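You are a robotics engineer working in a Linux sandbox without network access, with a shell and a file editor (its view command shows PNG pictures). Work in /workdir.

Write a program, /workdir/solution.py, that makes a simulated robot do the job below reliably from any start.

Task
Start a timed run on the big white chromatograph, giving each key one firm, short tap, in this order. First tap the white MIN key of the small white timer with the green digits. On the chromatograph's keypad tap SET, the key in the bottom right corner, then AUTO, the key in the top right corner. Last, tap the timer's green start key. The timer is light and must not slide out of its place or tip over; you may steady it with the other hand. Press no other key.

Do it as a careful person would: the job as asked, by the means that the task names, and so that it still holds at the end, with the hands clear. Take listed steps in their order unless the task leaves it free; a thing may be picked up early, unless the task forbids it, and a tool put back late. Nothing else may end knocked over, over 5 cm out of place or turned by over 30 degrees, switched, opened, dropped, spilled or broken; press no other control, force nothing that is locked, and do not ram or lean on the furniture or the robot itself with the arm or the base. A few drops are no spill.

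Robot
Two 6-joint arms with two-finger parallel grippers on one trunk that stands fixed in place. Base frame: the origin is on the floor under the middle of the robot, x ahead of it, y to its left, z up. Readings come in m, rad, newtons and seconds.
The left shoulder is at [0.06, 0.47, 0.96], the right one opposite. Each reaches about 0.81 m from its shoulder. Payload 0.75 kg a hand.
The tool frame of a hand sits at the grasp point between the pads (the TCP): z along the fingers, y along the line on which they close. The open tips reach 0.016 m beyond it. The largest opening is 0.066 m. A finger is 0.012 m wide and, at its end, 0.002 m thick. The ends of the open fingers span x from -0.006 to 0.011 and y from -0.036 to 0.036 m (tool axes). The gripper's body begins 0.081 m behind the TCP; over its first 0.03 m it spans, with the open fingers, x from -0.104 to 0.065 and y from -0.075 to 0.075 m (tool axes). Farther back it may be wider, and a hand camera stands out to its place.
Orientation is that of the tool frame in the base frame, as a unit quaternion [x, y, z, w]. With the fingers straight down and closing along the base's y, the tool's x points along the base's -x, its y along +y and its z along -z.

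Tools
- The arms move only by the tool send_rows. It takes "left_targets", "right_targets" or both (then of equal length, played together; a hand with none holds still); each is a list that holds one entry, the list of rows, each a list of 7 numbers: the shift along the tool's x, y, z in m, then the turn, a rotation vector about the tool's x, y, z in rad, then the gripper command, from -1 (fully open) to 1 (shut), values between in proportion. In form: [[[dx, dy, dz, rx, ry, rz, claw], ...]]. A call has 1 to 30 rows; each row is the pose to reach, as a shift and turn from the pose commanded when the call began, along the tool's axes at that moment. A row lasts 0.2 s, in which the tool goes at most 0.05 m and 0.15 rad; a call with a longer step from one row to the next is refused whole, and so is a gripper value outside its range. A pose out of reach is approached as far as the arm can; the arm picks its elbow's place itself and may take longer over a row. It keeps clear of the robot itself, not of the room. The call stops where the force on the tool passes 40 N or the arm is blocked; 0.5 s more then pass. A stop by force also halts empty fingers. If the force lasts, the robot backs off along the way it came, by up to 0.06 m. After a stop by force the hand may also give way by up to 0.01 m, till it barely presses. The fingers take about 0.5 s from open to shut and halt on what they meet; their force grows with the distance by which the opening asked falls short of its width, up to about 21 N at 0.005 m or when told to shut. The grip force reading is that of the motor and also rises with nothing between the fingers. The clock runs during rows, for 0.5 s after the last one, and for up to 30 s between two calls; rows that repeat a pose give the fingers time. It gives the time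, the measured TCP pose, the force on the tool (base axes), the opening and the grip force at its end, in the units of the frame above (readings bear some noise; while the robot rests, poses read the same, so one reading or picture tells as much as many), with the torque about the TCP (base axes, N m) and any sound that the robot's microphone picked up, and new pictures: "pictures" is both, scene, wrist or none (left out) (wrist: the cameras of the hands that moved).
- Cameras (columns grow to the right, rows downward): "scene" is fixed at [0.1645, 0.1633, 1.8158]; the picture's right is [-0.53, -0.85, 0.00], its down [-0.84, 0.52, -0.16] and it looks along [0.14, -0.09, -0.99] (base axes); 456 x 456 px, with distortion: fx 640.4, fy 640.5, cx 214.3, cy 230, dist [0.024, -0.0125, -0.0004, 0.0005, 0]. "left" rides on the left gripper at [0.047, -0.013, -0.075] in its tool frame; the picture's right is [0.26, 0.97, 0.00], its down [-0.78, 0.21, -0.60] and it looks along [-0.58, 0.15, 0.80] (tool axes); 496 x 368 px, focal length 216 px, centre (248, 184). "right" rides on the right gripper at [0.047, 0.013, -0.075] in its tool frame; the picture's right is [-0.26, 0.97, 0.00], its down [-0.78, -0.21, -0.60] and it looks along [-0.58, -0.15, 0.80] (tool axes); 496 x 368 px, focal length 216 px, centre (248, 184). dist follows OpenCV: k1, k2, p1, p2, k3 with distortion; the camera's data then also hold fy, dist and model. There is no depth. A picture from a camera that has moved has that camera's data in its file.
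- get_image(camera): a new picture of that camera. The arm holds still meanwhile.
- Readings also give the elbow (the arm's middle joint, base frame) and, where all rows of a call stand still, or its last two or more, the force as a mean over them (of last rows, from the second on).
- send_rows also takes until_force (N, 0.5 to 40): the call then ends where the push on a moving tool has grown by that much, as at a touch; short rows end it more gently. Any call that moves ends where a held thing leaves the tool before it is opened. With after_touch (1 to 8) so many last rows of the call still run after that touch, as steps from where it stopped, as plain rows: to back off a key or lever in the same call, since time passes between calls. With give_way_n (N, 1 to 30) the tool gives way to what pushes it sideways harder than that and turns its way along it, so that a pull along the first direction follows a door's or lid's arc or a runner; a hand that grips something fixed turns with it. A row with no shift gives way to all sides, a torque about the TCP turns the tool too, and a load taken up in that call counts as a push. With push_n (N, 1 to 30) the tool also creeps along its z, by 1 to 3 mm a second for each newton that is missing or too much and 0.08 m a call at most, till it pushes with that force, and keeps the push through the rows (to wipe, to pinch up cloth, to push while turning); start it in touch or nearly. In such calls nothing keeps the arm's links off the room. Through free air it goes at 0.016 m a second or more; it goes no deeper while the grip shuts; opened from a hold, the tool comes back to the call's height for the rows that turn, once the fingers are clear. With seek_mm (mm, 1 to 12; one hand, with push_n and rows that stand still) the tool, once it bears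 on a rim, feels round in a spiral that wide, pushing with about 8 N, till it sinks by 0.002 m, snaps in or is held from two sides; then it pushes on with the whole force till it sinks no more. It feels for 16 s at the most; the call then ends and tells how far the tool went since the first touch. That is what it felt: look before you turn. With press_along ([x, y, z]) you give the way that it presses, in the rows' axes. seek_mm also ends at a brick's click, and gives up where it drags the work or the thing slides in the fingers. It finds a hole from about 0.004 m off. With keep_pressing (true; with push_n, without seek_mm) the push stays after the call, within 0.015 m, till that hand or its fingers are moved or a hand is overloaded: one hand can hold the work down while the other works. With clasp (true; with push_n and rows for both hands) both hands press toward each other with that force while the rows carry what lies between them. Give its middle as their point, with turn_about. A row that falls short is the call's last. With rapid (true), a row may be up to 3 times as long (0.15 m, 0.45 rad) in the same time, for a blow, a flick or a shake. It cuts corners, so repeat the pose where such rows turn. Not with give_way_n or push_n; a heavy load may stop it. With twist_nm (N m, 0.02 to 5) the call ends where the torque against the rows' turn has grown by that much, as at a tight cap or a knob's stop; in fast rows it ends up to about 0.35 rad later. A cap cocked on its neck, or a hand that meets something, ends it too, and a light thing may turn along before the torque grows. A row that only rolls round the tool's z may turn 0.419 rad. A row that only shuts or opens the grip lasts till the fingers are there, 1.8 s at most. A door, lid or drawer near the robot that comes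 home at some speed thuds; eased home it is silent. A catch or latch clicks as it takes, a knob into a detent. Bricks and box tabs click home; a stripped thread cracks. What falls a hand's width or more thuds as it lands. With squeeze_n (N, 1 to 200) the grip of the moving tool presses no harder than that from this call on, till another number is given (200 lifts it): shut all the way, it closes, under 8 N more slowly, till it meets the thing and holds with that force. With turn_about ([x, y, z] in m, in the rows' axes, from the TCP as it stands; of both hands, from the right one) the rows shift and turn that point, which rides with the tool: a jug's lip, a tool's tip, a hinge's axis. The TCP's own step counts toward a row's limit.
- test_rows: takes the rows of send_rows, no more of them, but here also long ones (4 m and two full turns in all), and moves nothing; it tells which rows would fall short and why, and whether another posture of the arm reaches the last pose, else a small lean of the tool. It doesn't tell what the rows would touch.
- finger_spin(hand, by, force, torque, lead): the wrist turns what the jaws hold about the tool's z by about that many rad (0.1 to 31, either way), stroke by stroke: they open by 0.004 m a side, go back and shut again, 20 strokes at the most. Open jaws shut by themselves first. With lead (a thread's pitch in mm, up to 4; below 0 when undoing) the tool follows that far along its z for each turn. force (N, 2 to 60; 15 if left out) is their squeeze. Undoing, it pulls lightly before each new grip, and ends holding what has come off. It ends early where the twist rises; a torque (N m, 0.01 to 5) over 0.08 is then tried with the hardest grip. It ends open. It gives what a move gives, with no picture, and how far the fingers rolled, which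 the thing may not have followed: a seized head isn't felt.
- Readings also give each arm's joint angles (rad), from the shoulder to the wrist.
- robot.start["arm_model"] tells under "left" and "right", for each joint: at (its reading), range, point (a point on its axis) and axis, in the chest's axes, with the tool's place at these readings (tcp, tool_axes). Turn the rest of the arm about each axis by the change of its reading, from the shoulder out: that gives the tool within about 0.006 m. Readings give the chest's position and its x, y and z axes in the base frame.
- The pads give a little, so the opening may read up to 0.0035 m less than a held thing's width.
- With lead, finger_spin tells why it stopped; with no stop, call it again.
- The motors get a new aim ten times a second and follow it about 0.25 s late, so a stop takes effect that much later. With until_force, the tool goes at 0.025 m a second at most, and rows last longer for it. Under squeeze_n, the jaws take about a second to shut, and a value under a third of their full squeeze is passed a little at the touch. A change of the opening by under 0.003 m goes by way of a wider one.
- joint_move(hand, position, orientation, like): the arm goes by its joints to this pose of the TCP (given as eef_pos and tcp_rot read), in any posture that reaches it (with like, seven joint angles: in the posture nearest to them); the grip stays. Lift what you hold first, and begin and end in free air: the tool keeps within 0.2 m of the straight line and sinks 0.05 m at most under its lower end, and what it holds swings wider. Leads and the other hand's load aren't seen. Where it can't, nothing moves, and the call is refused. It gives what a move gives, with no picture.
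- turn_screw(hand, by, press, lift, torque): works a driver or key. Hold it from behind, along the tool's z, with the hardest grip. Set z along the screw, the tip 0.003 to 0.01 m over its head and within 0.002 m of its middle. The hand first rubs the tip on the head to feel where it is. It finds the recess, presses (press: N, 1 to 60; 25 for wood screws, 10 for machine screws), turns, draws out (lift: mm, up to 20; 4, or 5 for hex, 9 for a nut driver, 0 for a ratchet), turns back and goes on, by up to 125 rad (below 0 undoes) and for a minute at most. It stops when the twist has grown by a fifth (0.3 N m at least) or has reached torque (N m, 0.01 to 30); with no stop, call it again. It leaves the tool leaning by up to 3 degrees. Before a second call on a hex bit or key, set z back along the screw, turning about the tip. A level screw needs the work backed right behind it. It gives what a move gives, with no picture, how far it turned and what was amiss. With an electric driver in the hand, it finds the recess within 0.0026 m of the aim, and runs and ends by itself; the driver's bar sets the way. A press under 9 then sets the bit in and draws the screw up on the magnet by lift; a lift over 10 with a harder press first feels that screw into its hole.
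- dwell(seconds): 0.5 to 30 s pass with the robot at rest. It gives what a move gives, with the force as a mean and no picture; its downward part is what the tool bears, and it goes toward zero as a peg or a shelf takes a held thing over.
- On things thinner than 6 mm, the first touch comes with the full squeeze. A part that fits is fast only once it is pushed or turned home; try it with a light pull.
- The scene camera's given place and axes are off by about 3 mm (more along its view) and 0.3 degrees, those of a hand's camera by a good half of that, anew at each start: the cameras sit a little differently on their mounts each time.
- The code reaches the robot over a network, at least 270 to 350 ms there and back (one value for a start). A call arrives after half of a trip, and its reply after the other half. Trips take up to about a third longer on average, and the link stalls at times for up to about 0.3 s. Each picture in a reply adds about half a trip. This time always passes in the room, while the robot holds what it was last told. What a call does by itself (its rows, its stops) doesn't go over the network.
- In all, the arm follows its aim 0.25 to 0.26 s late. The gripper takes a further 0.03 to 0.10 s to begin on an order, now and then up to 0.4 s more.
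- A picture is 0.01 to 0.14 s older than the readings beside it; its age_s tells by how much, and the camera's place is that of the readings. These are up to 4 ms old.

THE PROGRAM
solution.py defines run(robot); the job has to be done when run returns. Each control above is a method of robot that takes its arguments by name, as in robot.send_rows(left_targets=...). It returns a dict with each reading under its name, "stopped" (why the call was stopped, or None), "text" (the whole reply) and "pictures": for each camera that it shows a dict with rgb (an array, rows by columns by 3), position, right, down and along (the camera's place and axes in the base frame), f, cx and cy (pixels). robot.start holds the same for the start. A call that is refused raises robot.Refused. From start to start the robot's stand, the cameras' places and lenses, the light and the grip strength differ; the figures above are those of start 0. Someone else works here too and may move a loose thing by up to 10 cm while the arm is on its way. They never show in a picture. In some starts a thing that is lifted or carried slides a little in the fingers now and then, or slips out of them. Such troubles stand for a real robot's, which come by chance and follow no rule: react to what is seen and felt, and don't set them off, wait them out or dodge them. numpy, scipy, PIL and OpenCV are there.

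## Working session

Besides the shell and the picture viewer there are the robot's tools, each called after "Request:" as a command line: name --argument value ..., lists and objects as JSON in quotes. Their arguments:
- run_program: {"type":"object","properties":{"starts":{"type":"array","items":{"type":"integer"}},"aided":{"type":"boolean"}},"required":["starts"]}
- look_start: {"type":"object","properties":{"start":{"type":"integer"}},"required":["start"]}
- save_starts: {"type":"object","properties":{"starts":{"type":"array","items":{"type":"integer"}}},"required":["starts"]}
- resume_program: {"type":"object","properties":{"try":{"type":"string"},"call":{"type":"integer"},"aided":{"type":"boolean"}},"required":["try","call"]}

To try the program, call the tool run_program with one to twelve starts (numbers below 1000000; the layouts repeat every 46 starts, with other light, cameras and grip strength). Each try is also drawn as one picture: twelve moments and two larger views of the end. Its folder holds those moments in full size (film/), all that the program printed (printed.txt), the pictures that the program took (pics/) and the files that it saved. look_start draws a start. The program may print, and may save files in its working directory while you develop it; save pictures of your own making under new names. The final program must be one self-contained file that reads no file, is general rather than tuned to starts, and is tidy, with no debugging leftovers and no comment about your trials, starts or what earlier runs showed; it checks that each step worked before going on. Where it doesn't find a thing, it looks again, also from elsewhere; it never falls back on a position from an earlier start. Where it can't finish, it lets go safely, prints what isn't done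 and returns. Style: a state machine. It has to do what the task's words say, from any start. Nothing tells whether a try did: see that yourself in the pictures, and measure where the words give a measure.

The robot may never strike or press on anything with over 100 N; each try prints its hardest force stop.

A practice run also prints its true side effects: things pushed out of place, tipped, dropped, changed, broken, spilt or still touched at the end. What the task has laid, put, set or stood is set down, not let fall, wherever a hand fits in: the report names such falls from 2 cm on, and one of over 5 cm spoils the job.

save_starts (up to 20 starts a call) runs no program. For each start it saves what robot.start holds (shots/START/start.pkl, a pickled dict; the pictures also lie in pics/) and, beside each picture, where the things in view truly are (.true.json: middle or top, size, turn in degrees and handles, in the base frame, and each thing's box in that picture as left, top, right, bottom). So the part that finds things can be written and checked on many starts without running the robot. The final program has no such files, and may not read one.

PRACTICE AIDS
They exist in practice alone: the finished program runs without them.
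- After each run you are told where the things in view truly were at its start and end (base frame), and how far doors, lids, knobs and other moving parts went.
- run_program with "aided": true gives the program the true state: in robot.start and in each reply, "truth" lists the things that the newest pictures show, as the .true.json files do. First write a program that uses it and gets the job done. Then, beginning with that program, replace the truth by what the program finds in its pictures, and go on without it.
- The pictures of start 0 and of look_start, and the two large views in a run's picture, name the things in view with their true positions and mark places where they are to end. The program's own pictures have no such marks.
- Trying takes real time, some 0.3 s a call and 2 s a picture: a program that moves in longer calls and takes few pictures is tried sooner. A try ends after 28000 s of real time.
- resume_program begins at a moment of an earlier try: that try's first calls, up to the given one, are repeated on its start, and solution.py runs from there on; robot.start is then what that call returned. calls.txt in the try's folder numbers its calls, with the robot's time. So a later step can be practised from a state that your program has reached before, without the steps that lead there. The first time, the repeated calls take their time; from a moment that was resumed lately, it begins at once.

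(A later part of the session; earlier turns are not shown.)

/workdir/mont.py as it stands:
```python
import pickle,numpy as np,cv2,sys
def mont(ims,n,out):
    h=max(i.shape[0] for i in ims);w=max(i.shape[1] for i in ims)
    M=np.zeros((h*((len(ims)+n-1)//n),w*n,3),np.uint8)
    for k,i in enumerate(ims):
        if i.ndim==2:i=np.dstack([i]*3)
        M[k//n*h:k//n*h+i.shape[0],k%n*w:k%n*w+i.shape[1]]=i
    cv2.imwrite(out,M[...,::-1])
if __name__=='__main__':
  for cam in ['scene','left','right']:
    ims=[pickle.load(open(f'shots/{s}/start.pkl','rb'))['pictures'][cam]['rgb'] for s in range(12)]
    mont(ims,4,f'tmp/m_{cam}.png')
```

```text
truly, at the start (base frame, m): timer min key middle [0.501, -0.05, 0.738], slid to -0.0 (shut 0.0, open 0.002); set key on the white chromatograph middle [0.432, 0.138, 0.837], slid to -0.0 (shut 0.0, open 0.002); auto key on the white chromatograph middle [0.432, 0.138, 1.017], slid to -0.0 (shut 0.0, open 0.002); timer start key middle [0.501, -0.08, 0.738], slid to -0.0 (shut 0.0, open 0.002); stop key on the white chromatograph middle [0.432, 0.184, 1.017], slid to -0.0 (shut 0.0, open 0.002); start key on the white chromatograph middle [0.432, 0.23, 1.017], slid to -0.0 (shut 0.0, open 0.002); ignite key on the white chromatograph middle [0.432, 0.138, 0.981], slid to -0.0 (shut 0.0, open 0.002); cool key on the white chromatograph middle [0.432, 0.184, 0.981], slid to -0.0 (shut 0.0, open 0.002); heat key on the white chromatograph middle [0.432, 0.23, 0.981], slid to -0.0 (shut 0.0, open 0.002); nine key on the white chromatograph middle [0.432, 0.138, 0.945], slid to -0.0 (shut 0.0, open 0.002); eight key on the white chromatograph middle [0.432, 0.184, 0.945], slid to -0.0 (shut 0.0, open 0.002); seven key on the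 white chromatograph middle [0.432, 0.23, 0.945], slid to -0.0 (shut 0.0, open 0.002); six key on the white chromatograph middle [0.432, 0.138, 0.909], slid to -0.0 (shut 0.0, open 0.002); five key on the white chromatograph middle [0.432, 0.184, 0.909], slid to -0.0 (shut 0.0, open 0.002); sampler carousel middle [0.54, 0.185, 1.214], turned to 0.0 degrees (shut 0.0, open 360.0); four key on the white chromatograph middle [0.432, 0.23, 0.909], slid to -0.0 (shut 0.0, open 0.002)
truly, at the end (base frame, m): timer min key middle [0.502, -0.049, 0.738], slid to -0.0 (shut 0.0, open 0.002); set key on the white chromatograph middle [0.432, 0.138, 0.837], slid to -0.0 (shut 0.0, open 0.002); auto key on the white chromatograph middle [0.432, 0.138, 1.017], slid to -0.0 (shut 0.0, open 0.002); timer start key middle [0.502, -0.079, 0.738], slid to -0.0 (shut 0.0, open 0.002); stop key on the white chromatograph middle [0.432, 0.184, 1.017], slid to -0.0 (shut 0.0, open 0.002); start key on the white chromatograph middle [0.432, 0.23, 1.017], slid to -0.0 (shut 0.0, open 0.002); cool key on the white chromatograph middle [0.432, 0.184, 0.981], slid to -0.0 (shut 0.0, open 0.002); heat key on the white chromatograph middle [0.432, 0.23, 0.981], slid to -0.0 (shut 0.0, open 0.002); eight key on the white chromatograph middle [0.432, 0.184, 0.945], slid to -0.0 (shut 0.0, open 0.002); seven key on the white chromatograph middle [0.432, 0.23, 0.945], slid to -0.0 (shut 0.0, open 0.002); ignite key on the white chromatograph middle [0.432, 0.138, 0.981], slid to -0.0 (shut 0.0, open 0.002); nine key on the white chromatograph middle [0.432, 0.138, 0.945], slid to -0.0 (shut 0.0, open 0.002); five key on the white chromatograph middle [0.432, 0.184, 0.909], slid to -0.0 (shut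 0.0, open 0.002); four key on the white chromatograph middle [0.432, 0.23, 0.909], slid to -0.0 (shut 0.0, open 0.002); six key on the white chromatograph middle [0.432, 0.138, 0.909], slid to -0.0 (shut 0.0, open 0.002); two key on the white chromatograph middle [0.432, 0.184, 0.873], slid to -0.0 (shut 0.0, open 0.002)
truly, parts that move: timer min key slides from 0 (shut) to 2 (open) mm: -0 at the start, -0 to -0 on the way, -0 at the end; set key on the white chromatograph slides from 0 (shut) to 2 (open) mm: -0 at the start, -0 to -0 on the way, -0 at the end; auto key on the white chromatograph slides from 0 (shut) to 2 (open) mm: -0 at the start, -0 to -0 on the way, -0 at the end; timer start key slides from 0 (shut) to 2 (open) mm: -0 at the start, -0 to -0 on the way, -0 at the end; stop key on the white chromatograph slides from 0 (shut) to 2 (open) mm: -0 at the start, -0 to -0 on the way, -0 at the end; start key on the white chromatograph slides from 0 (shut) to 2 (open) mm: -0 at the start, -0 to -0 on the way, -0 at the end; ignite key on the white chromatograph slides from 0 (shut) to 2 (open) mm: -0 at the start, -0 to -0 on the way, -0 at the end; cool key on the white chromatograph slides from 0 (shut) to 2 (open) mm: -0 at the start, -0 to -0 on the way, -0 at the end

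start 307: the program ran to its end; ended at 77 s after 31 calls; force stops 0; side effects: none; picture: runs/037_start307/film.png
truly, at the start (base frame, m): timer min key middle [0.501, -0.05, 0.738], slid to -0.0 (shut 0.0, open 0.002); set key on the white chromatograph middle [0.432, 0.138, 0.837], slid to -0.0 (shut 0.0, open 0.002); auto key on the white chromatograph middle [0.432, 0.138, 1.017], slid to -0.0 (shut 0.0, open 0.002); timer start key middle [0.501, -0.08, 0.738], slid to -0.0 (shut 0.0, open 0.002); start key on the white chromatograph middle [0.432, 0.23, 1.017], slid to -0.0 (shut 0.0, open 0.002); stop key on the white chromatograph middle [0.432, 0.184, 1.017], slid to -0.0 (shut 0.0, open 0.002); heat key on the white chromatograph middle [0.432, 0.23, 0.981], slid to -0.0 (shut 0.0, open 0.002); cool key on the white chromatograph middle [0.432, 0.184, 0.981], slid to -0.0 (shut 0.0, open 0.002); ignite key on the white chromatograph middle [0.432, 0.138, 0.981], slid to -0.0 (shut 0.0, open 0.002); seven key on the white chromatograph middle [0.432, 0.23, 0.945], slid to -0.0 (shut 0.0, open 0.002); eight key on the white chromatograph middle [0.432, 0.184, 0.945], slid to -0.0 (shut 0.0, open 0.002); nine key on the white chromatograph middle [0.432, 0.138, 0.945], slid to -0.0 (shut 0.0, open 0.002); wash vial middle [0.505, 0.15, 1.223], turned -91.0 degrees; four key on the white chromatograph middle [0.432, 0.23, 0.909], slid to -0.0 (shut 0.0, open 0.002); five key on the white chromatograph middle [0.432, 0.184, 0.909], slid to -0.0 (shut 0.0, open 0.002); six key on the white chromatograph middle [0.432, 0.138, 0.909], slid to -0.0 (shut 0.0, open 0.002)
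truly, at the end (base frame, m): timer min key middle [0.502, -0.049, 0.738], slid to -0.0 (shut 0.0, open 0.002); set key on the white chromatograph middle [0.432, 0.138, 0.837], slid to -0.0 (shut 0.0, open 0.002); auto key on the white chromatograph middle [0.432, 0.138, 1.017], slid to -0.0 (shut 0.0, open 0.002); timer start key middle [0.501, -0.079, 0.738], slid to -0.0 (shut 0.0, open 0.002); stop key on the white chromatograph middle [0.432, 0.184, 1.017], slid to -0.0 (shut 0.0, open 0.002); cool key on the white chromatograph middle [0.432, 0.184, 0.981], slid to -0.0 (shut 0.0, open 0.002); start key on the white chromatograph middle [0.432, 0.23, 1.017], slid to -0.0 (shut 0.0, open 0.002); heat key on the white chromatograph middle [0.432, 0.23, 0.981], slid to -0.0 (shut 0.0, open 0.002); ignite key on the white chromatograph middle [0.432, 0.138, 0.981], slid to -0.0 (shut 0.0, open 0.002); eight key on the white chromatograph middle [0.432, 0.184, 0.945], slid to -0.0 (shut 0.0, open 0.002); seven key on the white chromatograph middle [0.432, 0.23, 0.945], slid to -0.0 (shut 0.0, open 0.002); nine key on the white chromatograph middle [0.432, 0.138, 0.945], slid to -0.0 (shut 0.0, open 0.002); five key on the white chromatograph middle [0.432, 0.184, 0.909], slid to -0.0 (shut 0.0, open 0.002); four key on the white chromatograph middle [0.432, 0.23, 0.909], slid to -0.0 (shut 0.0, open 0.002); six key on the white chromatograph middle [0.432, 0.138, 0.909], slid to -0.0 (shut 0.0, open 0.002); two key on the white chromatograph middle [0.432, 0.184, 0.873], slid to -0.0 (shut 0.0, open 0.002)
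truly, parts that move: timer min key slides from 0 (shut) to 2 (open) mm: -0 at the start, -0 to -0 on the way, -0 at the end; set key on the white chromatograph slides from 0 (shut) to 2 (open) mm: -0 at the start, -0 to -0 on the way, -0 at the end; auto key on the white chromatograph slides from 0 (shut) to 2 (open) mm: -0 at the start, -0 to -0 on the way, -0 at the end; timer start key slides from 0 (shut) to 2 (open) mm: -0 at the start, -0 to -0 on the way, -0 at the end; start key on the white chromatograph slides from 0 (shut) to 2 (open) mm: -0 at the start, -0 to -0 on the way, -0 at the end; stop key on the white chromatograph slides from 0 (shut) to 2 (open) mm: -0 at the start, -0 to -0 on the way, -0 at the end; heat key on the white chromatograph slides from 0 (shut) to 2 (open) mm: -0 at the start, -0 to -0 on the way, -0 at the end; cool key on the white chromatograph slides from 0 (shut) to 2 (open) mm: -0 at the start, -0 to -0 on the way, -0 at the end

start 308: the program ran to its end; ended at 72 s after 29 calls; force stops 0; side effects: none; picture: runs/037_start308/film.png
truly, at the start (base frame, m): timer min key middle [0.501, -0.05, 0.738], slid to -0.0 (shut 0.0, open 0.002); set key on the white chromatograph middle [0.432, 0.138, 0.837], slid to -0.0 (shut 0.0, open 0.002); auto key on the white chromatograph middle [0.432, 0.138, 1.017], slid to -0.0 (shut 0.0, open 0.002); timer start key middle [0.501, -0.08, 0.738], slid to -0.0 (shut 0.0, open 0.002); stop key on the white chromatograph middle [0.432, 0.184, 1.017], slid to -0.0 (shut 0.0, open 0.002); start key on the white chromatograph middle [0.432, 0.23, 1.017], slid to -0.0 (shut 0.0, open 0.002); cool key on the white chromatograph middle [0.432, 0.184, 0.981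], slid to -0.0 (shut 0.0, open 0.002); heat key on the white chromatograph middle [0.432, 0.23, 0.981], slid to -0.0 (shut 0.0, open 0.002); ignite key on the white chromatograph middle [0.432, 0.138, 0.981], slid to -0.0 (shut 0.0, open 0.002); eight key on the white chromatograph middle [0.432, 0.184, 0.945], slid to -0.0 (shut 0.0, open 0.002); seven key on the white chromatograph middle [0.432, 0.23, 0.945], slid to -0.0 (shut 0.0, open 0.002); nine key on the white chromatograph middle [0.432, 0.138, 0.945], slid to -0.0 (shut 0.0, open 0.002); wash vial middle [0.505, 0.15, 1.223], turned -91.0 degrees; five key on the white chromatograph middle [0.432, 0.184, 0.909], slid to -0.0 (shut 0.0, open 0.002); four key on the white chromatograph middle [0.432, 0.23, 0.909], slid to -0.0 (shut 0.0, open 0.002); six key on the white chromatograph middle [0.432, 0.138, 0.909], slid to -0.0 (shut 0.0, open 0.002)
truly, at the end (base frame, m): timer min key middle [0.502, -0.049, 0.738], slid to -0.0 (shut 0.0, open 0.002); set key on the white chromatograph middle [0.432, 0.138, 0.837], slid to -0.0 (shut 0.0, open 0.002); auto key on the white chromatograph middle [0.432, 0.138, 1.017], slid to -0.0 (shut 0.0, open 0.002); timer start key middle [0.502, -0.079, 0.738], slid to -0.0 (shut 0.0, open 0.002); stop key on the white chromatograph middle [0.432, 0.184, 1.017], slid to -0.0 (shut 0.0, open 0.002); start key on the white chromatograph middle [0.432, 0.23, 1.017], slid to -0.0 (shut 0.0, open 0.002); cool key on the white chromatograph middle [0.432, 0.184, 0.981], slid to -0.0 (shut 0.0, open 0.002); heat key on the white chromatograph middle [0.432, 0.23, 0.981], slid to -0.0 (shut 0.0, open 0.002); eight key on the white chromatograph middle [0.432, 0.184, 0.945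], slid to -0.0 (shut 0.0, open 0.002); seven key on the white chromatograph middle [0.432, 0.23, 0.945], slid to -0.0 (shut 0.0, open 0.002); ignite key on the white chromatograph middle [0.432, 0.138, 0.981], slid to -0.0 (shut 0.0, open 0.002); nine key on the white chromatograph middle [0.432, 0.138, 0.945], slid to -0.0 (shut 0.0, open 0.002); five key on the white chromatograph middle [0.432, 0.184, 0.909], slid to -0.0 (shut 0.0, open 0.002); four key on the white chromatograph middle [0.432, 0.23, 0.909], slid to -0.0 (shut 0.0, open 0.002); six key on the white chromatograph middle [0.432, 0.138, 0.909], slid to -0.0 (shut 0.0, open 0.002); two key on the white chromatograph middle [0.432, 0.184, 0.873], slid to -0.0 (shut 0.0, open 0.002)
truly, parts that move: timer min key slides from 0 (shut) to 2 (open) mm: -0 at the start, -0 to -0 on the way, -0 at the end; set key on the white chromatograph slides from 0 (shut) to 2 (open) mm: -0 at the start, -0 to -0 on the way, -0 at the end; auto key on the white chromatograph slides from 0 (shut) to 2 (open) mm: -0 at the start, -0 to -0 on the way, -0 at the end; timer start key slides from 0 (shut) to 2 (open) mm: -0 at the start, -0 to -0 on the way, -0 at the end; stop key on the white chromatograph slides from 0 (shut) to 2 (open) mm: -0 at the start, -0 to -0 on the way, -0 at the end; start key on the white chromatograph slides from 0 (shut) to 2 (open) mm: -0 at the start, -0 to -0 on the way, -0 at the end; cool key on the white chromatograph slides from 0 (shut) to 2 (open) mm: -0 at the start, -0 to -0 on the way, -0 at the end; heat key on the white chromatograph slides from 0 (shut) to 2 (open) mm: -0 at the start, -0 to -0 on the way, -0 at the end
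The MIN key bounced: the timer went from 0 to 2 minutes.

start 309: the program ran to its end; ended at 71 s after 29 calls; force stops 0; side effects: none; picture: runs/037_start309/film.png
truly, at the start (base frame, m): timer min key middle [0.501, -0.05, 0.738], slid to -0.0 (shut 0.0, open 0.002); set key on the white chromatograph middle [0.432, 0.138, 0.837], slid to -0.0 (shut 0.0, open 0.002); auto key on the white chromatograph middle [0.432, 0.138, 1.017], slid to -0.0 (shut 0.0, open 0.002); timer start key middle [0.501, -0.08, 0.738], slid to -0.0 (shut 0.0, open 0.002); stop key on the white chromatograph middle [0.432, 0.184, 1.017], slid to -0.0 (shut 0.0, open 0.002); start key on the white chromatograph middle [0.432, 0.23, 1.017], slid to -0.0 (shut 0.0, open 0.002); cool key on the white chromatograph middle [0.432, 0.184, 0.981], slid to -0.0 (shut 0.0, open 0.002); ignite key on the white chromatograph middle [0.432, 0.138, 0.981], slid to -0.0 (shut 0.0, open 0.002); heat key on the white chromatograph middle [0.432, 0.23, 0.981], slid to -0.0 (shut 0.0, open 0.002); eight key on the white chromatograph middle [0.432, 0.184, 0.945], slid to -0.0 (shut 0.0, open 0.002); nine key on the white chromatograph middle [0.432, 0.138, 0.945], slid to -0.0 (shut 0.0, open 0.002); seven key on the white chromatograph middle [0.432, 0.23, 0.945], slid to -0.0 (shut 0.0, open 0.002); five key on the white chromatograph middle [0.432, 0.184, 0.909], slid to -0.0 (shut 0.0, open 0.002); six key on the white chromatograph middle [0.432, 0.138, 0.909], slid to -0.0 (shut 0.0, open 0.002); four key on the white chromatograph middle [0.432, 0.23, 0.909], slid to -0.0 (shut 0.0, open 0.002); sampler carousel middle [0.54, 0.185, 1.214], turned to 0.0 degrees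 (shut 0.0, open 360.0)
truly, at the end (base frame, m): timer min key middle [0.502, -0.049, 0.738], slid to -0.0 (shut 0.0, open 0.002); set key on the white chromatograph middle [0.432, 0.138, 0.837], slid to -0.0 (shut 0.0, open 0.002); auto key on the white chromatograph middle [0.432, 0.138, 1.017], slid to -0.0 (shut 0.0, open 0.002); timer start key middle [0.502, -0.079, 0.738], slid to -0.0 (shut 0.0, open 0.002); stop key on the white chromatograph middle [0.432, 0.184, 1.017], slid to -0.0 (shut 0.0, open 0.002); start key on the white chromatograph middle [0.432, 0.23, 1.017], slid to -0.0 (shut 0.0, open 0.002); cool key on the white chromatograph middle [0.432, 0.184, 0.981], slid to -0.0 (shut 0.0, open 0.002); heat key on the white chromatograph middle [0.432, 0.23, 0.981], slid to -0.0 (shut 0.0, open 0.002); eight key on the white chromatograph middle [0.432, 0.184, 0.945], slid to -0.0 (shut 0.0, open 0.002); seven key on the white chromatograph middle [0.432, 0.23, 0.945], slid to -0.0 (shut 0.0, open 0.002); ignite key on the white chromatograph middle [0.432, 0.138, 0.981], slid to -0.0 (shut 0.0, open 0.002); nine key on the white chromatograph middle [0.432, 0.138, 0.945], slid to -0.0 (shut 0.0, open 0.002); five key on the white chromatograph middle [0.432, 0.184, 0.909], slid to -0.0 (shut 0.0, open 0.002); four key on the white chromatograph middle [0.432, 0.23, 0.909], slid to -0.0 (shut 0.0, open 0.002); six key on the white chromatograph middle [0.432, 0.138, 0.909], slid to -0.0 (shut 0.0, open 0.002); two key on the white chromatograph middle [0.432, 0.184, 0.873], slid to -0.0 (shut 0.0, open 0.002)
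truly, parts that move: timer min key slides from 0 (shut) to 2 (open) mm: -0 at the start, -0 to -0 on the way, -0 at the end; set key on the white chromatograph slides from 0 (shut) to 2 (open) mm: -0 at the start, -0 to -0 on the way, -0 at the end; auto key on the white chromatograph slides from 0 (shut) to 2 (open) mm: -0 at the start, -0 to -0 on the way, -0 at the end; timer start key slides from 0 (shut) to 2 (open) mm: -0 at the start, -0 to -0 on the way, -0 at the end; stop key on the white chromatograph slides from 0 (shut) to 2 (open) mm: -0 at the start, -0 to -0 on the way, -0 at the end; start key on the white chromatograph slides from 0 (shut) to 2 (open) mm: -0 at the start, -0 to -0 on the way, -0 at the end; cool key on the white chromatograph slides from 0 (shut) to 2 (open) mm: -0 at the start, -0 to -0 on the way, -0 at the end; ignite key on the white chromatograph slides from 0 (shut) to 2 (open) mm: -0 at the start, -0 to -0 on the way, -0 at the end

start 310: the program ran to its end; ended at 78 s after 31 calls; force stops 0; side effects: none; picture: runs/037_start310/film.png
truly, at the start (base frame, m): timer min key middle [0.501, -0.05, 0.738], slid to -0.0 (shut 0.0, open 0.002); set key on the white chromatograph middle [0.432, 0.138, 0.837], slid to -0.0 (shut 0.0, open 0.002); auto key on the white chromatograph middle [0.432, 0.138, 1.017], slid to -0.0 (shut 0.0, open 0.002); timer start key middle [0.501, -0.08, 0.738], slid to -0.0 (shut 0.0, open 0.002); start key on the white chromatograph middle [0.432, 0.23, 1.017], slid to -0.0 (shut 0.0, open 0.002); stop key on the white chromatograph middle [0.432, 0.184, 1.017], slid to -0.0 (shut 0.0, open 0.002); heat key on the white chromatograph middle [0.432, 0.23,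 0.981], slid to -0.0 (shut 0.0, open 0.002); cool key on the white chromatograph middle [0.432, 0.184, 0.981], slid to -0.0 (shut 0.0, open 0.002); seven key on the white chromatograph middle [0.432, 0.23, 0.945], slid to -0.0 (shut 0.0, open 0.002); ignite key on the white chromatograph middle [0.432, 0.138, 0.981], slid to -0.0 (shut 0.0, open 0.002); eight key on the white chromatograph middle [0.432, 0.184, 0.945], slid to -0.0 (shut 0.0, open 0.002); wash vial middle [0.505, 0.15, 1.223], turned -91.0 degrees; nine key on the white chromatograph middle [0.432, 0.138, 0.945], slid to -0.0 (shut 0.0, open 0.002); four key on the white chromatograph middle [0.432, 0.23, 0.909], slid to -0.0 (shut 0.0, open 0.002); sampler carousel middle [0.54, 0.185, 1.214], turned to 0.0 degrees (shut 0.0, open 360.0); five key on the white chromatograph middle [0.432, 0.184, 0.909], slid to -0.0 (shut 0.0, open 0.002)
truly, at the end (base frame, m): timer min key middle [0.502, -0.049, 0.738], slid to -0.0 (shut 0.0, open 0.002); set key on the white chromatograph middle [0.432, 0.138, 0.837], slid to -0.0 (shut 0.0, open 0.002); auto key on the white chromatograph middle [0.432, 0.138, 1.017], slid to -0.0 (shut 0.0, open 0.002); timer start key middle [0.501, -0.079, 0.738], slid to -0.0 (shut 0.0, open 0.002); start key on the white chromatograph middle [0.432, 0.23, 1.017], slid to -0.0 (shut 0.0, open 0.002); stop key on the white chromatograph middle [0.432, 0.184, 1.017], slid to -0.0 (shut 0.0, open 0.002); heat key on the white chromatograph middle [0.432, 0.23, 0.981], slid to -0.0 (shut 0.0, open 0.002); cool key on the white chromatograph middle [0.432, 0.184, 0.981], slid to -0.0 (shut 0.0, open 0.002); seven key on the white chromatograph middle [0.432, 0.23, 0.945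], slid to -0.0 (shut 0.0, open 0.002); eight key on the white chromatograph middle [0.432, 0.184, 0.945], slid to -0.0 (shut 0.0, open 0.002); ignite key on the white chromatograph middle [0.432, 0.138, 0.981], slid to -0.0 (shut 0.0, open 0.002); nine key on the white chromatograph middle [0.432, 0.138, 0.945], slid to -0.0 (shut 0.0, open 0.002); four key on the white chromatograph middle [0.432, 0.23, 0.909], slid to -0.0 (shut 0.0, open 0.002); five key on the white chromatograph middle [0.432, 0.184, 0.909], slid to -0.0 (shut 0.0, open 0.002); six key on the white chromatograph middle [0.432, 0.138, 0.909], slid to -0.0 (shut 0.0, open 0.002); one key on the white chromatograph middle [0.432, 0.23, 0.873], slid to -0.0 (shut 0.0, open 0.002)
truly, parts that move: timer min key slides from 0 (shut) to 2 (open) mm: -0 at the start, -0 to -0 on the way, -0 at the end; set key on the white chromatograph slides from 0 (shut) to 2 (open) mm: -0 at the start, -0 to -0 on the way, -0 at the end; auto key on the white chromatograph slides from 0 (shut) to 2 (open) mm: -0 at the start, -0 to -0 on the way, -0 at the end; timer start key slides from 0 (shut) to 2 (open) mm: -0 at the start, -0 to -0 on the way, -0 at the end; start key on the white chromatograph slides from 0 (shut) to 2 (open) mm: -0 at the start, -0 to -0 on the way, -0 at the end; stop key on the white chromatograph slides from 0 (shut) to 2 (open) mm: -0 at the start, -0 to -0 on the way, -0 at the end; heat key on the white chromatograph slides from 0 (shut) to 2 (open) mm: -0 at the start, -0 to -0 on the way, -0 at the end; cool key on the white chromatograph slides from 0 (shut) to 2 (open) mm: -0 at the start, -0 to -0 on the way, -0 at the end

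start 311: the program ran to its end; ended at 78 s after 31 calls; force stops 0; side effects: none; picture: runs/037_start311/film.png
truly, at the start (base frame, m): timer min key middle [0.501, -0.05, 0.738], slid to -0.0 (shut 0.0, open 0.002); set key on the white chromatograph middle [0.432, 0.138, 0.837], slid to -0.0 (shut 0.0, open 0.002); auto key on the white chromatograph middle [0.432, 0.138, 1.017], slid to -0.0 (shut 0.0, open 0.002); timer start key middle [0.501, -0.08, 0.738], slid to -0.0 (shut 0.0, open 0.002); start key on the white chromatograph middle [0.432, 0.23, 1.017], slid to -0.0 (shut 0.0, open 0.002); stop key on the white chromatograph middle [0.432, 0.184, 1.017], slid to -0.0 (shut 0.0, open 0.002); heat key on the white chromatograph middle [0.432, 0.23, 0.981], slid to -0.0 (shut 0.0, open 0.002); cool key on the white chromatograph middle [0.432, 0.184, 0.981], slid to -0.0 (shut 0.0, open 0.002); seven key on the white chromatograph middle [0.432, 0.23, 0.945], slid to -0.0 (shut 0.0, open 0.002); ignite key on the white chromatograph middle [0.432, 0.138, 0.981], slid to -0.0 (shut 0.0, open 0.002); eight key on the white chromatograph middle [0.432, 0.184, 0.945], slid to -0.0 (shut 0.0, open 0.002); wash vial middle [0.505, 0.15, 1.223], turned -91.0 degrees; nine key on the white chromatograph middle [0.432, 0.138, 0.945], slid to -0.0 (shut 0.0, open 0.002); four key on the white chromatograph middle [0.432, 0.23, 0.909], slid to -0.0 (shut 0.0, open 0.002); sampler carousel middle [0.54, 0.185, 1.214], turned to 0.0 degrees (shut 0.0, open 360.0); five key on the white chromatograph middle [0.432, 0.184, 0.909], slid to -0.0 (shut 0.0, open 0.002)
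truly, at the end (base frame, m): timer min key middle [0.502, -0.05, 0.738], slid to -0.0 (shut 0.0, open 0.002); set key on the white chromatograph middle [0.432, 0.138, 0.837], slid to -0.0 (shut 0.0, open 0.002); auto key on the white chromatograph middle [0.432, 0.138, 1.017], slid to -0.0 (shut 0.0, open 0.002); timer start key middle [0.501, -0.08, 0.738], slid to -0.0 (shut 0.0, open 0.002); stop key on the white chromatograph middle [0.432, 0.184, 1.017], slid to -0.0 (shut 0.0, open 0.002); cool key on the white chromatograph middle [0.432, 0.184, 0.981], slid to -0.0 (shut 0.0, open 0.002); start key on the white chromatograph middle [0.432, 0.23, 1.017], slid to -0.0 (shut 0.0, open 0.002); heat key on the white chromatograph middle [0.432, 0.23, 0.981], slid to -0.0 (shut 0.0, open 0.002); ignite key on the white chromatograph middle [0.432, 0.138, 0.981], slid to -0.0 (shut 0.0, open 0.002); eight key on the white chromatograph middle [0.432, 0.184, 0.945], slid to -0.0 (shut 0.0, open 0.002); seven key on the white chromatograph middle [0.432, 0.23, 0.945], slid to -0.0 (shut 0.0, open 0.002); nine key on the white chromatograph middle [0.432, 0.138, 0.945], slid to -0.0 (shut 0.0, open 0.002); five key on the white chromatograph middle [0.432, 0.184, 0.909], slid to -0.0 (shut 0.0, open 0.002); four key on the white chromatograph middle [0.432, 0.23, 0.909], slid to -0.0 (shut 0.0, open 0.002); six key on the white chromatograph middle [0.432, 0.138, 0.909], slid to -0.0 (shut 0.0, open 0.002); two key on the white chromatograph middle [0.432, 0.184, 0.873], slid to -0.0 (shut 0.0, open 0.002)
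truly, parts that move: timer min key slides from 0 (shut) to 2 (open) mm: -0 at the start, -0 to -0 on the way, -0 at the end; set key on the white chromatograph slides from 0 (shut) to 2 (open) mm: -0 at the start, -0 to -0 on the way, -0 at the end; auto key on the white chromatograph slides from 0 (shut) to 2 (open) mm: -0 at the start, -0 to -0 on the way, -0 at the end; timer start key slides from 0 (shut) to 2 (open) mm: -0 at the start, -0 to -0 on the way, -0 at the end; start key on the white chromatograph slides from 0 (shut) to 2 (open) mm: -0 at the start, -0 to -0 on the way, -0 at the end; stop key on the white chromatograph slides from 0 (shut) to 2 (open) mm: -0 at the start, -0 to -0 on the way, -0 at the end; heat key on the white chromatograph slides from 0 (shut) to 2 (open) mm: -0 at the start, -0 to -0 on the way, -0 at the end; cool key on the white chromatograph slides from 0 (shut) to 2 (open) mm: -0 at the start, -0 to -0 on the way, -0 at the end

start 312: the program ran to its end; ended at 85 s after 35 calls; force stops 0; side effects: none; picture: runs/037_start312/film.png
truly, at the start (base frame, m): timer min key middle [0.501, -0.05, 0.738], slid to -0.0 (shut 0.0, open 0.002); set key on the white chromatograph middle [0.432, 0.138, 0.837], slid to -0.0 (shut 0.0, open 0.002); auto key on the white chromatograph middle [0.432, 0.138, 1.017], slid to -0.0 (shut 0.0, open 0.002); timer start key middle [0.501, -0.08, 0.738], slid to -0.0 (shut 0.0, open 0.002); start key on the white chromatograph middle [0.432, 0.23, 1.017], slid to -0.0 (shut 0.0, open 0.002); stop key on the white chromatograph middle [0.432, 0.184, 1.017], slid to -0.0 (shut 0.0, open 0.002); heat key on the white chromatograph middle [0.432, 0.23, 0.981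], slid to -0.0 (shut 0.0, open 0.002); cool key on the white chromatograph middle [0.432, 0.184, 0.981], slid to -0.0 (shut 0.0, open 0.002); seven key on the white chromatograph middle [0.432, 0.23, 0.945], slid to -0.0 (shut 0.0, open 0.002); ignite key on the white chromatograph middle [0.432, 0.138, 0.981], slid to -0.0 (shut 0.0, open 0.002); eight key on the white chromatograph middle [0.432, 0.184, 0.945], slid to -0.0 (shut 0.0, open 0.002); four key on the white chromatograph middle [0.432, 0.23, 0.909], slid to -0.0 (shut 0.0, open 0.002); nine key on the white chromatograph middle [0.432, 0.138, 0.945], slid to -0.0 (shut 0.0, open 0.002); five key on the white chromatograph middle [0.432, 0.184, 0.909], slid to -0.0 (shut 0.0, open 0.002); six key on the white chromatograph middle [0.432, 0.138, 0.909], slid to -0.0 (shut 0.0, open 0.002); one key on the white chromatograph middle [0.432, 0.23, 0.873], slid to -0.0 (shut 0.0, open 0.002)
truly, at the end (base frame, m): timer min key middle [0.502, -0.049, 0.738], slid to -0.0 (shut 0.0, open 0.002); set key on the white chromatograph middle [0.432, 0.138, 0.837], slid to -0.0 (shut 0.0, open 0.002); auto key on the white chromatograph middle [0.432, 0.138, 1.017], slid to -0.0 (shut 0.0, open 0.002); timer start key middle [0.502, -0.079, 0.738], slid to -0.0 (shut 0.0, open 0.002); stop key on the white chromatograph middle [0.432, 0.184, 1.017], slid to -0.0 (shut 0.0, open 0.002); start key on the white chromatograph middle [0.432, 0.23, 1.017], slid to -0.0 (shut 0.0, open 0.002); cool key on the white chromatograph middle [0.432, 0.184, 0.981], slid to -0.0 (shut 0.0, open 0.002); heat key on the white chromatograph middle [0.432, 0.23, 0.981], slid to -0.0 (shut 0.0, open 0.002); ignite key on the white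 chromatograph middle [0.432, 0.138, 0.981], slid to -0.0 (shut 0.0, open 0.002); eight key on the white chromatograph middle [0.432, 0.184, 0.945], slid to -0.0 (shut 0.0, open 0.002); seven key on the white chromatograph middle [0.432, 0.23, 0.945], slid to -0.0 (shut 0.0, open 0.002); nine key on the white chromatograph middle [0.432, 0.138, 0.945], slid to -0.0 (shut 0.0, open 0.002); five key on the white chromatograph middle [0.432, 0.184, 0.909], slid to -0.0 (shut 0.0, open 0.002); four key on the white chromatograph middle [0.432, 0.23, 0.909], slid to -0.0 (shut 0.0, open 0.002); six key on the white chromatograph middle [0.432, 0.138, 0.909], slid to -0.0 (shut 0.0, open 0.002); two key on the white chromatograph middle [0.432, 0.184, 0.873], slid to -0.0 (shut 0.0, open 0.002)
truly, parts that move: timer min key slides from 0 (shut) to 2 (open) mm: -0 at the start, -0 to -0 on the way, -0 at the end; set key on the white chromatograph slides from 0 (shut) to 2 (open) mm: -0 at the start, -0 to -0 on the way, -0 at the end; auto key on the white chromatograph slides from 0 (shut) to 2 (open) mm: -0 at the start, -0 to -0 on the way, -0 at the end; timer start key slides from 0 (shut) to 2 (open) mm: -0 at the start, -0 to -0 on the way, -0 at the end; start key on the white chromatograph slides from 0 (shut) to 2 (open) mm: -0 at the start, -0 to -0 on the way, -0 at the end; stop key on the white chromatograph slides from 0 (shut) to 2 (open) mm: -0 at the start, -0 to -0 on the way, -0 at the end; heat key on the white chromatograph slides from 0 (shut) to 2 (open) mm: -0 at the start, -0 to -0 on the way, -0 at the end; cool key on the white chromatograph slides from 0 (shut) to 2 (open) mm: -0 at the start, -0 to -0 on the way, -0 at the end
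RETREAT: the keypad is not where it was last seen
```

```bash
cd /workdir && for s in 303 304 308 312; do echo == $s; ls runs/037_start$s runs/037_start$s/pics | tr '\n' ' '; echo; cut -c1-170 runs/037_start$s/calls.txt; done | head -170
```

```text
== 303
runs/037_start303: calls.txt film film.png pics printed.txt solution.py  runs/037_start303/pics: 000_left.json 000_left.png 000_right.json 000_right.png 000_scene.json 000_scene.png 001_right.json 001_right.png 002_right.json 002_right.png 004_right.json 004_right.png 005_right.json 005_right.png 006_right.json 006_right.png 009_right.json 009_right.png 010_right.json 010_right.png 012_left.json 012_left.png 014_left.json 014_left.png 015_left.json 015_left.png 017_left.json 017_left.png 019_left.json 019_left.png 021_left.json 021_left.png 022_left.json 022_left.png 023_left.json 023_left.png 027_left.json 027_left.png 029_left.json 029_left.png 030_right.json 030_right.png 032_right.json 032_right.png 033_right.json 033_right.png 035_right.json 035_right.png 036_right.json 036_right.png 039_right.json 039_right.png 040_right.json 040_right.png 041_right.json 041_right.png 
1 4.3 s send_rows
2 6.9 s send_rows
3 9.5 s send_rows
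4 11.6 s send_rows
5 13.3 s send_rows
6 15.2 s send_rows
7 17.2 s send_rows
8 20.2 s send_rows
9 25.9 s send_rows
10 30.4 s send_rows
11 32.5 s send_rows
12 34.5 s send_rows
13 36.4 s send_rows
14 39.3 s send_rows
15 41.8 s send_rows
16 44.0 s send_rows
17 46.0 s send_rows
18 47.9 s send_rows
19 49.0 s send_rows
20 51.1 s send_rows
21 53.2 s send_rows
22 56.3 s send_rows
23 59.0 s send_rows
24 61.8 s send_rows
25 63.7 s send_rows
26 65.4 s send_rows
27 67.1 s send_rows
28 69.2 s send_rows
29 71.0 s send_rows
30 73.9 s send_rows
== 304
runs/037_start304: calls.txt film film.png pics printed.txt solution.py  runs/037_start304/pics: 000_left.json 000_left.png 000_right.json 000_right.png 000_scene.json 000_scene.png 001_right.json 001_right.png 002_right.json 002_right.png 004_right.json 004_right.png 005_right.json 005_right.png 006_right.json 006_right.png 009_right.json 009_right.png 010_right.json 010_right.png 012_left.json 012_left.png 014_left.json 014_left.png 015_left.json 015_left.png 017_left.json 017_left.png 019_left.json 019_left.png 021_left.json 021_left.png 022_left.json 022_left.png 023_left.json 023_left.png 026_left.json 026_left.png 027_left.json 027_left.png 029_right.json 029_right.png 030_right.json 030_right.png 032_right.json 032_right.png 033_right.json 033_right.png 034_right.json 034_right.png 037_right.json 037_right.png 038_right.json 038_right.png 040_right.json 040_right.png 041_right.json 041_right.png 044_right.json 044_right.png 045_right.json 045_right.png 046_right.json 046_right.png 
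1 4.3 s send_rows
2 7.0 s send_rows
3 9.6 s send_rows
4 11.5 s send_rows
5 13.2 s send_rows
6 15.0 s send_rows
7 17.0 s send_rows
8 20.0 s send_rows
9 25.8 s send_rows
10 30.2 s send_rows
11 32.3 s send_rows
12 34.2 s send_rows
13 36.1 s send_rows
14 39.0 s send_rows
15 41.5 s send_rows
16 43.5 s send_rows
17 45.4 s send_rows
18 47.3 s send_rows
19 49.4 s send_rows
20 51.5 s send_rows
21 54.4 s send_rows
22 57.0 s send_rows
23 59.6 s send_rows
24 61.5 s send_rows
25 63.2 s send_rows
26 64.9 s send_rows
27 67.0 s send_rows
28 69.3 s send_rows
29 71.4 s send_rows
30 73.1 s send_rows
31 74.8 s send_rows
32 76.9 s send_rows
33 78.6 s send_rows
34 81.5 s send_rows
== 308
runs/037_start308: calls.txt film film.png pics printed.txt solution.py  runs/037_start308/pics: 000_left.json 000_left.png 000_right.json 000_right.png 000_scene.json 000_scene.png 001_right.json 001_right.png 002_right.json 002_right.png 004_right.json 004_right.png 005_right.json 005_right.png 006_right.json 006_right.png 009_right.json 009_right.png 010_right.json 010_right.png 012_left.json 012_left.png 014_left.json 014_left.png 015_left.json 015_left.png 017_left.json 017_left.png 019_left.json 019_left.png 021_left.json 021_left.png 022_left.json 022_left.png 023_left.json 023_left.png 026_left.json 026_left.png 027_left.json 027_left.png 029_right.json 029_right.png 030_right.json 030_right.png 032_right.json 032_right.png 033_right.json 033_right.png 034_right.json 034_right.png 037_right.json 037_right.png 038_right.json 038_right.png 040_right.json 040_right.png 
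1 4.4 s send_rows
2 7.0 s send_rows
3 9.6 s send_rows
4 11.5 s send_rows
5 13.2 s send_rows
6 14.9 s send_rows
7 17.0 s send_rows
8 20.0 s send_rows
9 25.7 s send_rows
10 29.9 s send_rows
11 32.2 s send_rows
12 34.1 s send_rows
13 36.1 s send_rows
14 39.0 s send_rows
15 41.4 s send_rows
16 43.6 s send_rows
17 45.5 s send_rows
18 47.4 s send_rows
19 49.4 s send_rows
20 51.5 s send_rows
21 54.5 s send_rows
22 57.0 s send_rows
23 59.6 s send_rows
24 61.5 s send_rows
25 63.3 s send_rows
26 65.0 s send_rows
27 67.0 s send_rows
28 68.8 s send_rows
29 71.7 s send_rows
== 312
runs/037_start312: calls.txt film film.png pics printed.txt solution.py  runs/037_start312/pics: 000_left.json 000_left.png 000_right.json 000_right.png 000_scene.json 000_scene.png 003_right.json 003_right.png 004_right.json 004_right.png 005_right.json 005_right.png 007_right.json 007_right.png 008_right.json 008_right.png 009_right.json 009_right.png 012_right.json 012_right.png 013_right.json 013_right.png 015_scene.json 015_scene.png 016_left.json 016_left.png 018_left.json 018_left.png 019_left.json 019_left.png 021_left.json 021_left.png 022_left.json 022_left.png 025_left.json 025_left.png 026_left.json 026_left.png 027_left.json 027_left.png 029_left.json 029_left.png 030_left.json 030_left.png 032_left.json 032_left.png 034_left.json 034_left.png 036_left.json 036_left.png 037_right.json 037_right.png 038_right.json 038_right.png 040_right.json 040_right.png 041_right.json 041_right.png 042_right.json 042_right.png 045_right.json 045_right.png 046_right.json 046_right.png 048_right.json 048_right.png 
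1 6.1 s send_rows
2 7.3 s send_rows
3 9.8 s send_rows
4 12.4 s send_rows
5 14.9 s send_rows
6 16.8 s send_rows
7 18.4 s send_rows
8 20.1 s send_rows
9 22.1 s send_rows
10 25.0 s send_rows
11 25.9 s get_image
12 32.2 s send_rows
13 36.3 s send_rows
14 38.6 s send_rows
15 40.4 s send_rows
16 42.2 s send_rows
17 44.0 s send_rows
18 46.8 s send_rows
19 48.6 s send_rows
20 51.3 s send_rows
21 54.9 s send_rows
22 56.9 s send_rows
23 58.7 s send_rows
24 60.6 s send_rows
25 62.6 s send_rows
26 64.6 s send_rows
27 67.5 s send_rows
28 70.0 s send_rows
29 72.6 s send_rows
30 74.4 s send_rows
31 76.1 s send_rows
32 77.8 s send_rows
33 79.7 s send_rows
34 81.5 s send_rows
35 84.2 s send_rows
```

```bash
cd /workdir && cat part_dev.py; cat exp_common.py; cat x14.py; cat res13.py; cat x13.py
```

```text
# ---- development only
import pickle as _pk, time as _tm, traceback as _tb
class _Rec:
    def __init__(s,r): s._r=r;s.start=r.start;s.Refused=r.Refused;s.log=[('start',{},r.start)];s.notes=[];s.short=[]
    def __getattr__(s,n):
        def f(**k):
            o=getattr(s._r,n)(**k);s.log.append((n,k,o));return o
        return f
def run(robot):
    np.set_printoptions(precision=1,suppress=True,linewidth=200)
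    r=_Rec(robot);G=globals()
    def note(*a): r.notes.append(' '.join(map(str,(len(r.log)-1,)+a)))
    try:
        j=Job(r)
        note('seat',[(a.mount_measured,a.mount.at*1000) for a in j.arms.values()])
        def wrap(n):
            g=getattr(j,n)
            def f(*a,**k):
                try: out=g(*a,**k)
                except Exception as e: note(n,'EXC',e);raise
                o=r.log[-1][2]
                if n=='follow_panel':
                    key=j.key
                    note('  tip',j.steps[0][1],(j.panel.local(j.arm.tool.place(TIP))-key)*1000,'marks',_last[0].marks,'%.2f'%_last[0].score,'stance',turn_vector(j.stance)/DEG,'at',j.panel.at*1000)
                elif n=='tap':
                    note('TAP',j.steps[0][1],o.get('heard'),o['stopped'],o['time']);r.short.append('%s:%d%s'%(j.steps[0][1],(o.get('heard') or '').count('click'),'STOP' if o['stopped'] else ''))
                else: note(n,'->',out.name,o.get('time'))
                return out
            setattr(j,n,f)
        for n in 'find survey check aim tap retreat clear recover give_up follow_panel'.split(): wrap(n)
        _last=[None];t0=G['track'];r0=G['read_digit']
        def tr(*a,**k): _last[0]=t0(*a,**k);return _last[0]
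        def rd(*a,**k): d=r0(*a,**k);note('  digits',d);r.short.append(str(d));return d
        G['track']=tr;G['read_digit']=rd
        G.get('_hook',lambda j,r:0)(j,r)
        j.run()
    except Exception: print(_tb.format_exc())
    finally:
        print(*r.short[:40])
        _pk.dump(r.log,open('log.pkl','wb'));open('notes.txt','w').write('\n'.join(r.notes)+'\n')
import numpy as np, pickle, time
from scipy.spatial.transform import Rotation as Rot
np.set_printoptions(precision=4,suppress=True,linewidth=200)
def tool_rot(pitch,yaw=0,roll=0):
    p=np.radians(pitch)
    z=np.array([np.cos(p),0,-np.sin(p)]);y=np.array([0,1.,0]);x=np.cross(y,z)
    return Rot.from_euler('z',yaw,degrees=True).as_matrix()@np.c_[x,y,z]@Rot.from_euler('z',roll,degrees=True).as_matrix()
class X:
    def __init__(s,robot):
        s.r=robot;s.st=robot.start;s.log=[('start',{},robot.start)];s.grip={'left':-1,'right':-1};s.T={}
        s.upd(robot.start)
    def upd(s,o):
        t=o.get('truth')
        if t:
            if isinstance(t,dict): t=t.get('things',[])
            for x in t: s.T[x['name']]=x
    def call(s,name,**k):
        o=getattr(s.r,name)(**k);s.log.append((name,k,o));s.upd(o)
        if 'left_eef_pos' in o or 'right_eef_pos' in o: s.st={**s.st,**o}
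        return o
    def pose(s,h):
        return np.array(s.st[h+'_eef_pos']),Rot.from_quat(s.st[h+'_tcp_rot']).as_matrix()
    def rows(s,h,p,R,step=0.03):
        p0,R0=s.pose(h)
        d=R0.T@(p-p0);w=Rot.from_matrix(R0.T@R).as_rotvec()
        n=int(max(1,np.ceil(np.linalg.norm(d)/step),np.ceil(np.linalg.norm(w)/0.12)))
        return [[*map(float,d*(i+1)/n),*map(float,w*(i+1)/n),s.grip[h]] for i in range(n)]
    def go(s,h,p,R,pictures='none',step=0.03,hold=1):
        r=s.rows(h,np.array(p),R,step);r+=[r[-1]]*hold
        o=s.call('send_rows',**{h+'_targets':[r]},pictures=pictures)
        q,Q=s.pose(h)
        print(len(s.log)-1,h,'t',o['time'],'err',(q-p)*1000,np.degrees(Rot.from_matrix(Q@R.T).as_rotvec()),'F',o[h+'_contact_force'],'q',o[h+'_joint angles'],o['stopped'])
        return o
    def save(s):
        pickle.dump(s.log,open('log.pkl','wb'))

def run(robot):
    r=_Rec(robot);res=[];G=globals()
    rng=np.random.default_rng(int(abs(robot.start['pictures']['scene']['position'][0])*1e6));U=rng.uniform
    j=Job(r);FULL=list(APPROACH)
    def once(step,P,first):
        j.station=step.station._replace(attitudes=[(P['pitch'],P['yaw'],P['roll'])],way=heading_for(P['way'],P['wy']),rebound=-P['ol']*MM*heading_for(P['ow'],P['oy']))
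        j.steps=[step._replace(station=j.station,depth=P['depth']*MM)];G['PRESS_STEP']=P['step']*MM;j.taps=0
        G['TIP']=MM*np.array([-1.5,0,16.5])
        if 'up' in P:
            n=heading_for(37,0)@pointing(P['pitch'],P['yaw'],P['roll']);P['flat']=n[0]+.375*abs(n[1])
            c=np.array([np.clip(3.3+16*P['flat'],-1,7)+P['up'],0,16.5]);C=np.array([[-1.5,0,16.5],[8.1,3.6,16.5],[8.1,-3.6,16.5]])
            G['TIP']=MM*(c+n*((C@n).max()-c@n))
        j.choose_attitude()
        if not first:
            a=j.arm;b=a.tool;g=j.before(j.key,.06);sh,by=b.way_to(g);n=int(max(np.linalg.norm(by)/.08,np.linalg.norm(sh)/.02))+1;a.grip=SHUT
            a.play([b.moved(sh*k/n,by*k/n) for k in range(1,n+1)]+[g]*3)
        APPROACH[:]=FULL if first else FULL[1:]
        j.aim();tip=(j.panel.local(j.arm.tool.place(TIP))-j.key)/MM;lean=j.arm.lean.copy();j.tap();o=r.log[-1][2]
        x=dict(k=step.label,P=P,c=(o.get('heard') or '').count('click'),stop=o['stopped'],tip=tip,lean=lean,rows=r.log[-1][1]);res.append(x)
        j.back_off()
        if step.label=='MIN':
            j.retreat();x.update(d=read_digit(j.arm.view,j.panel,MINUTES),at=([t for t in r.log[-1][2].get('truth') or [] if t['name']=='timer min key'] or [{}])[0].get('centre'))
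        del r.log[:-1];_pk.dump(res,open('res.pkl','wb'))
    bad=0
    for step,N in ((STEPS[0],150),(STEPS[1],70)):
        first=True
        for n in range(N):
            try:
                if first: j.station=step.station;j.steps=[step];j.find();j.survey()
                if N==150: P=dict(pitch=U(37,53),yaw=U(12,40),roll=U(-22,4),way=U(57,68),wy=U(-20,0),depth=U(8.7,10.2),step=6.5,ow=U(60,76),oy=U(-32,-12),ol=U(60,74),up=U(-2,1))
                else: P=dict(pitch=U(16,22),yaw=U(-10,-4),roll=U(10,18),way=U(-1,6),wy=U(-1,8),depth=U(7.2,8.2),step=6.5,ow=U(4,18),oy=U(-20,-6),ol=U(56,68))
                once(step,P,first);first=False
            except Exception as e:
                bad+=1;first=True;res.append(dict(k='err',e=str(e),P=P))
                if bad>25: return
                try: j.recover()
                except Exception: pass
        try: j.retreat();j.clear()
        except Exception: pass
import pickle,sys,glob,numpy as np,collections
from scipy.optimize import minimize
A=[]
for f in sorted(sum((glob.glob(f'runs/{a}_*/res.pkl') for a in sys.argv[1:]),[])):
    R=pickle.load(open(f,'rb'));T=[r for r in R if 'd' in r];d0=0
    for i,r in enumerate(T):
        nx=T[i+1]['d'] if i+1<len(T) else None
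        if nx is not None and (nx-d0)%10==2 and (r['d']-d0)%10>2: r['d']=(d0+1)%10
        r['inc']=(r['d']-d0)%10;d0=r['d'];r['P']['n']=i
    for r in R: r['run']=f
    S=[r for r in R if r['k']=='SET'];A+=R
    print(f.split('/')[1],'MIN clicks',np.bincount([r['c'] for r in T]),'counts',np.bincount([r['inc'] for r in T]),'stops',sum(bool(r['stop']) for r in T),'SET',np.bincount([r['c'] for r in S]),'stops',sum(bool(r['stop']) for r in S),dict(collections.Counter(r['e'][:30] for r in R if 'e' in r)))
for k in('MIN','SET'):
    B=[r for r in A if r['k']==k and (k=='SET' or 'inc' in r)]
    if not B: continue
    names=[n for n in B[0]['P'] if np.std([r['P'][n] for r in B])>1e-6];X=np.array([[r['P'][n] for n in names] for r in B]);Z=(X-X.mean(0))/X.std(0)
    def fit(y,m=None):
        m=np.ones(len(y),bool) if m is None else m
        Z1=np.c_[np.ones(m.sum()),Z[m]];y=y[m]
        if y.sum()<4: return '%d/%d '%(y.sum(),len(y))+str(X[m][y].round(1).tolist())
        w=minimize(lambda w:np.sum(np.logaddexp(0,Z1@w)-y*(Z1@w))+.1*w[1:]@w[1:],np.zeros(Z1.shape[1])).x
        p=1/(1+np.exp(-Z1@w));se=np.sqrt(np.diag(np.linalg.inv(Z1.T@(Z1*(p*(1-p))[:,None])+.2*np.eye(len(w)))))
        return '%d/%d '%(y.sum(),len(y))+' '.join(f'{n}:{a:+.2f}' for n,a in zip(['0']+names,w))+' se %.2f'%np.median(se)
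    c=np.array([r['c'] for r in B]);st=np.array([bool(r['stop']) for r in B])
    print(k,'noclick',fit(c==0));print(k,'2click',fit(c>1,c>0));print(k,'stop',fit(st))
    if k=='MIN':
        inc=np.array([r['inc'] for r in B]);print('miss',fit(inc==0));print('2count',fit(inc>1,inc>0))
    for i,n in enumerate(names):
        if n in (('pitch','yaw','roll','way','depth','up','flat') if k=='MIN' else ('way','wy','oy','up','side','depth')):
            q=np.quantile(X[:,i],np.linspace(0,1,6));print(' ',n,' | '.join('%.1f: z%d c%d s%d'%((q[a]+q[a+1])/2,(c[m]==0).sum(),(c[m]>1).sum(),st[m].sum())+(' m%d d%d'%((inc[m]==0).sum(),(inc[m]>1).sum()) if k=='MIN' else '') for a in range(5) for m in [(X[:,i]>=q[a])&(X[:,i]<=q[a+1])]))
print('err',sorted(tuple(round(r['P'][n]) for n in('roll','pitch','yaw')) for r in A if 'e' in r))
print('dbl',sorted(tuple(round(r['P'][n]) for n in('roll','pitch','yaw','way'))+(r['inc'],r['c'],bool(r['stop'])) for r in A if r.get('inc',0)>1))

def run(robot):
    r=_Rec(robot);res=[];G=globals()
    rng=np.random.default_rng(int(abs(robot.start['pictures']['scene']['position'][0])*1e6));U=rng.uniform
    j=Job(r);FULL=list(APPROACH)
    def once(step,P,first):
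        j.station=step.station._replace(attitudes=[(P['pitch'],P['yaw'],P['roll'])],way=heading_for(P['way'],P['wy']),rebound=-P['ol']*MM*heading_for(P['ow'],P['oy']))
        j.steps=[step._replace(station=j.station,depth=P['depth']*MM)];G['PRESS_STEP']=P['step']*MM;j.taps=0
        j.choose_attitude()
        if not first:
            a=j.arm;b=a.tool;g=j.before(j.key,.06);sh,by=b.way_to(g);n=int(max(np.linalg.norm(by)/.08,np.linalg.norm(sh)/.02))+1;a.grip=SHUT
            a.play([b.moved(sh*k/n,by*k/n) for k in range(1,n+1)]+[g]*3)
        APPROACH[:]=FULL if first else FULL[1:]
        j.aim();tip=(j.panel.local(j.arm.tool.place(TIP))-j.key)/MM;lean=j.arm.lean.copy();j.tap();o=r.log[-1][2]
        x=dict(k=step.label,P=P,c=(o.get('heard') or '').count('click'),stop=o['stopped'],tip=tip,lean=lean,rows=r.log[-1][1]);res.append(x)
        j.back_off()
        if step.label=='MIN':
            j.retreat();x.update(d=read_digit(j.arm.view,j.panel,MINUTES),at=([t for t in r.log[-1][2].get('truth') or [] if t['name']=='timer min key'] or [{}])[0].get('centre'))
        del r.log[:-1];_pk.dump(res,open('res.pkl','wb'))
    bad=0
    for step,N in ((STEPS[0],70),(STEPS[1],130)):
        first=True
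        for n in range(N):
            try:
                if first: j.station=step.station;j.steps=[step];j.find();j.survey()
                if N==70: P=dict(pitch=U(45,62),yaw=U(2,28),roll=U(-20,20),way=U(62,72),wy=U(-20,0),depth=U(8.5,10),step=6.5,ow=U(62,78),oy=U(-30,-5),ol=U(60,80))
                else: P=dict(pitch=U(8,26),yaw=U(-22,2),roll=U(-5,25),way=U(-6,14),wy=U(-6,12),depth=U(7,9),step=U(5,8),ow=U(0,22),oy=U(-22,4),ol=U(54,76))
                once(step,P,first);first=False
            except Exception as e:
                bad+=1;first=True;res.append(dict(k='err',e=str(e),P=P))
                if bad>25: return
                try: j.recover()
                except Exception: pass
        try: j.retreat();j.clear()
        except Exception: pass
```

```bash
cd /workdir && cat > chk.py <<'E'
import sys,glob,cv2,numpy as np,os
from mont import mont
run=sys.argv[1]
ims=[]
for d in sorted(glob.glob(f'runs/{run}_*')):
    P=sorted(glob.glob(d+'/pics/*.png'))
    P=[p for p in P if not os.path.basename(p).startswith('000')]
    L=[i for i,p in enumerate(P) if 'left' in p]
    first=[p for p in P[:L[0]] if 'right' in p] if L else P
    last=[p for p in P[L[-1]:] if 'right' in p] if L else P
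    for p in [first[-2]]+last[-3:-1]:
        im=cv2.imread(p)[::-1,::-1,::-1][60:260,130:370].copy()
        cv2.putText(im,d.split('start')[1]+' '+os.path.basename(p)[:3],(3,16),0,0.55,(255,0,0),2)
        ims.append(im)
mont(ims,6,f'tmp/chk_{run}.png')
E
python3 chk.py 037
```

```text
(no output)
```

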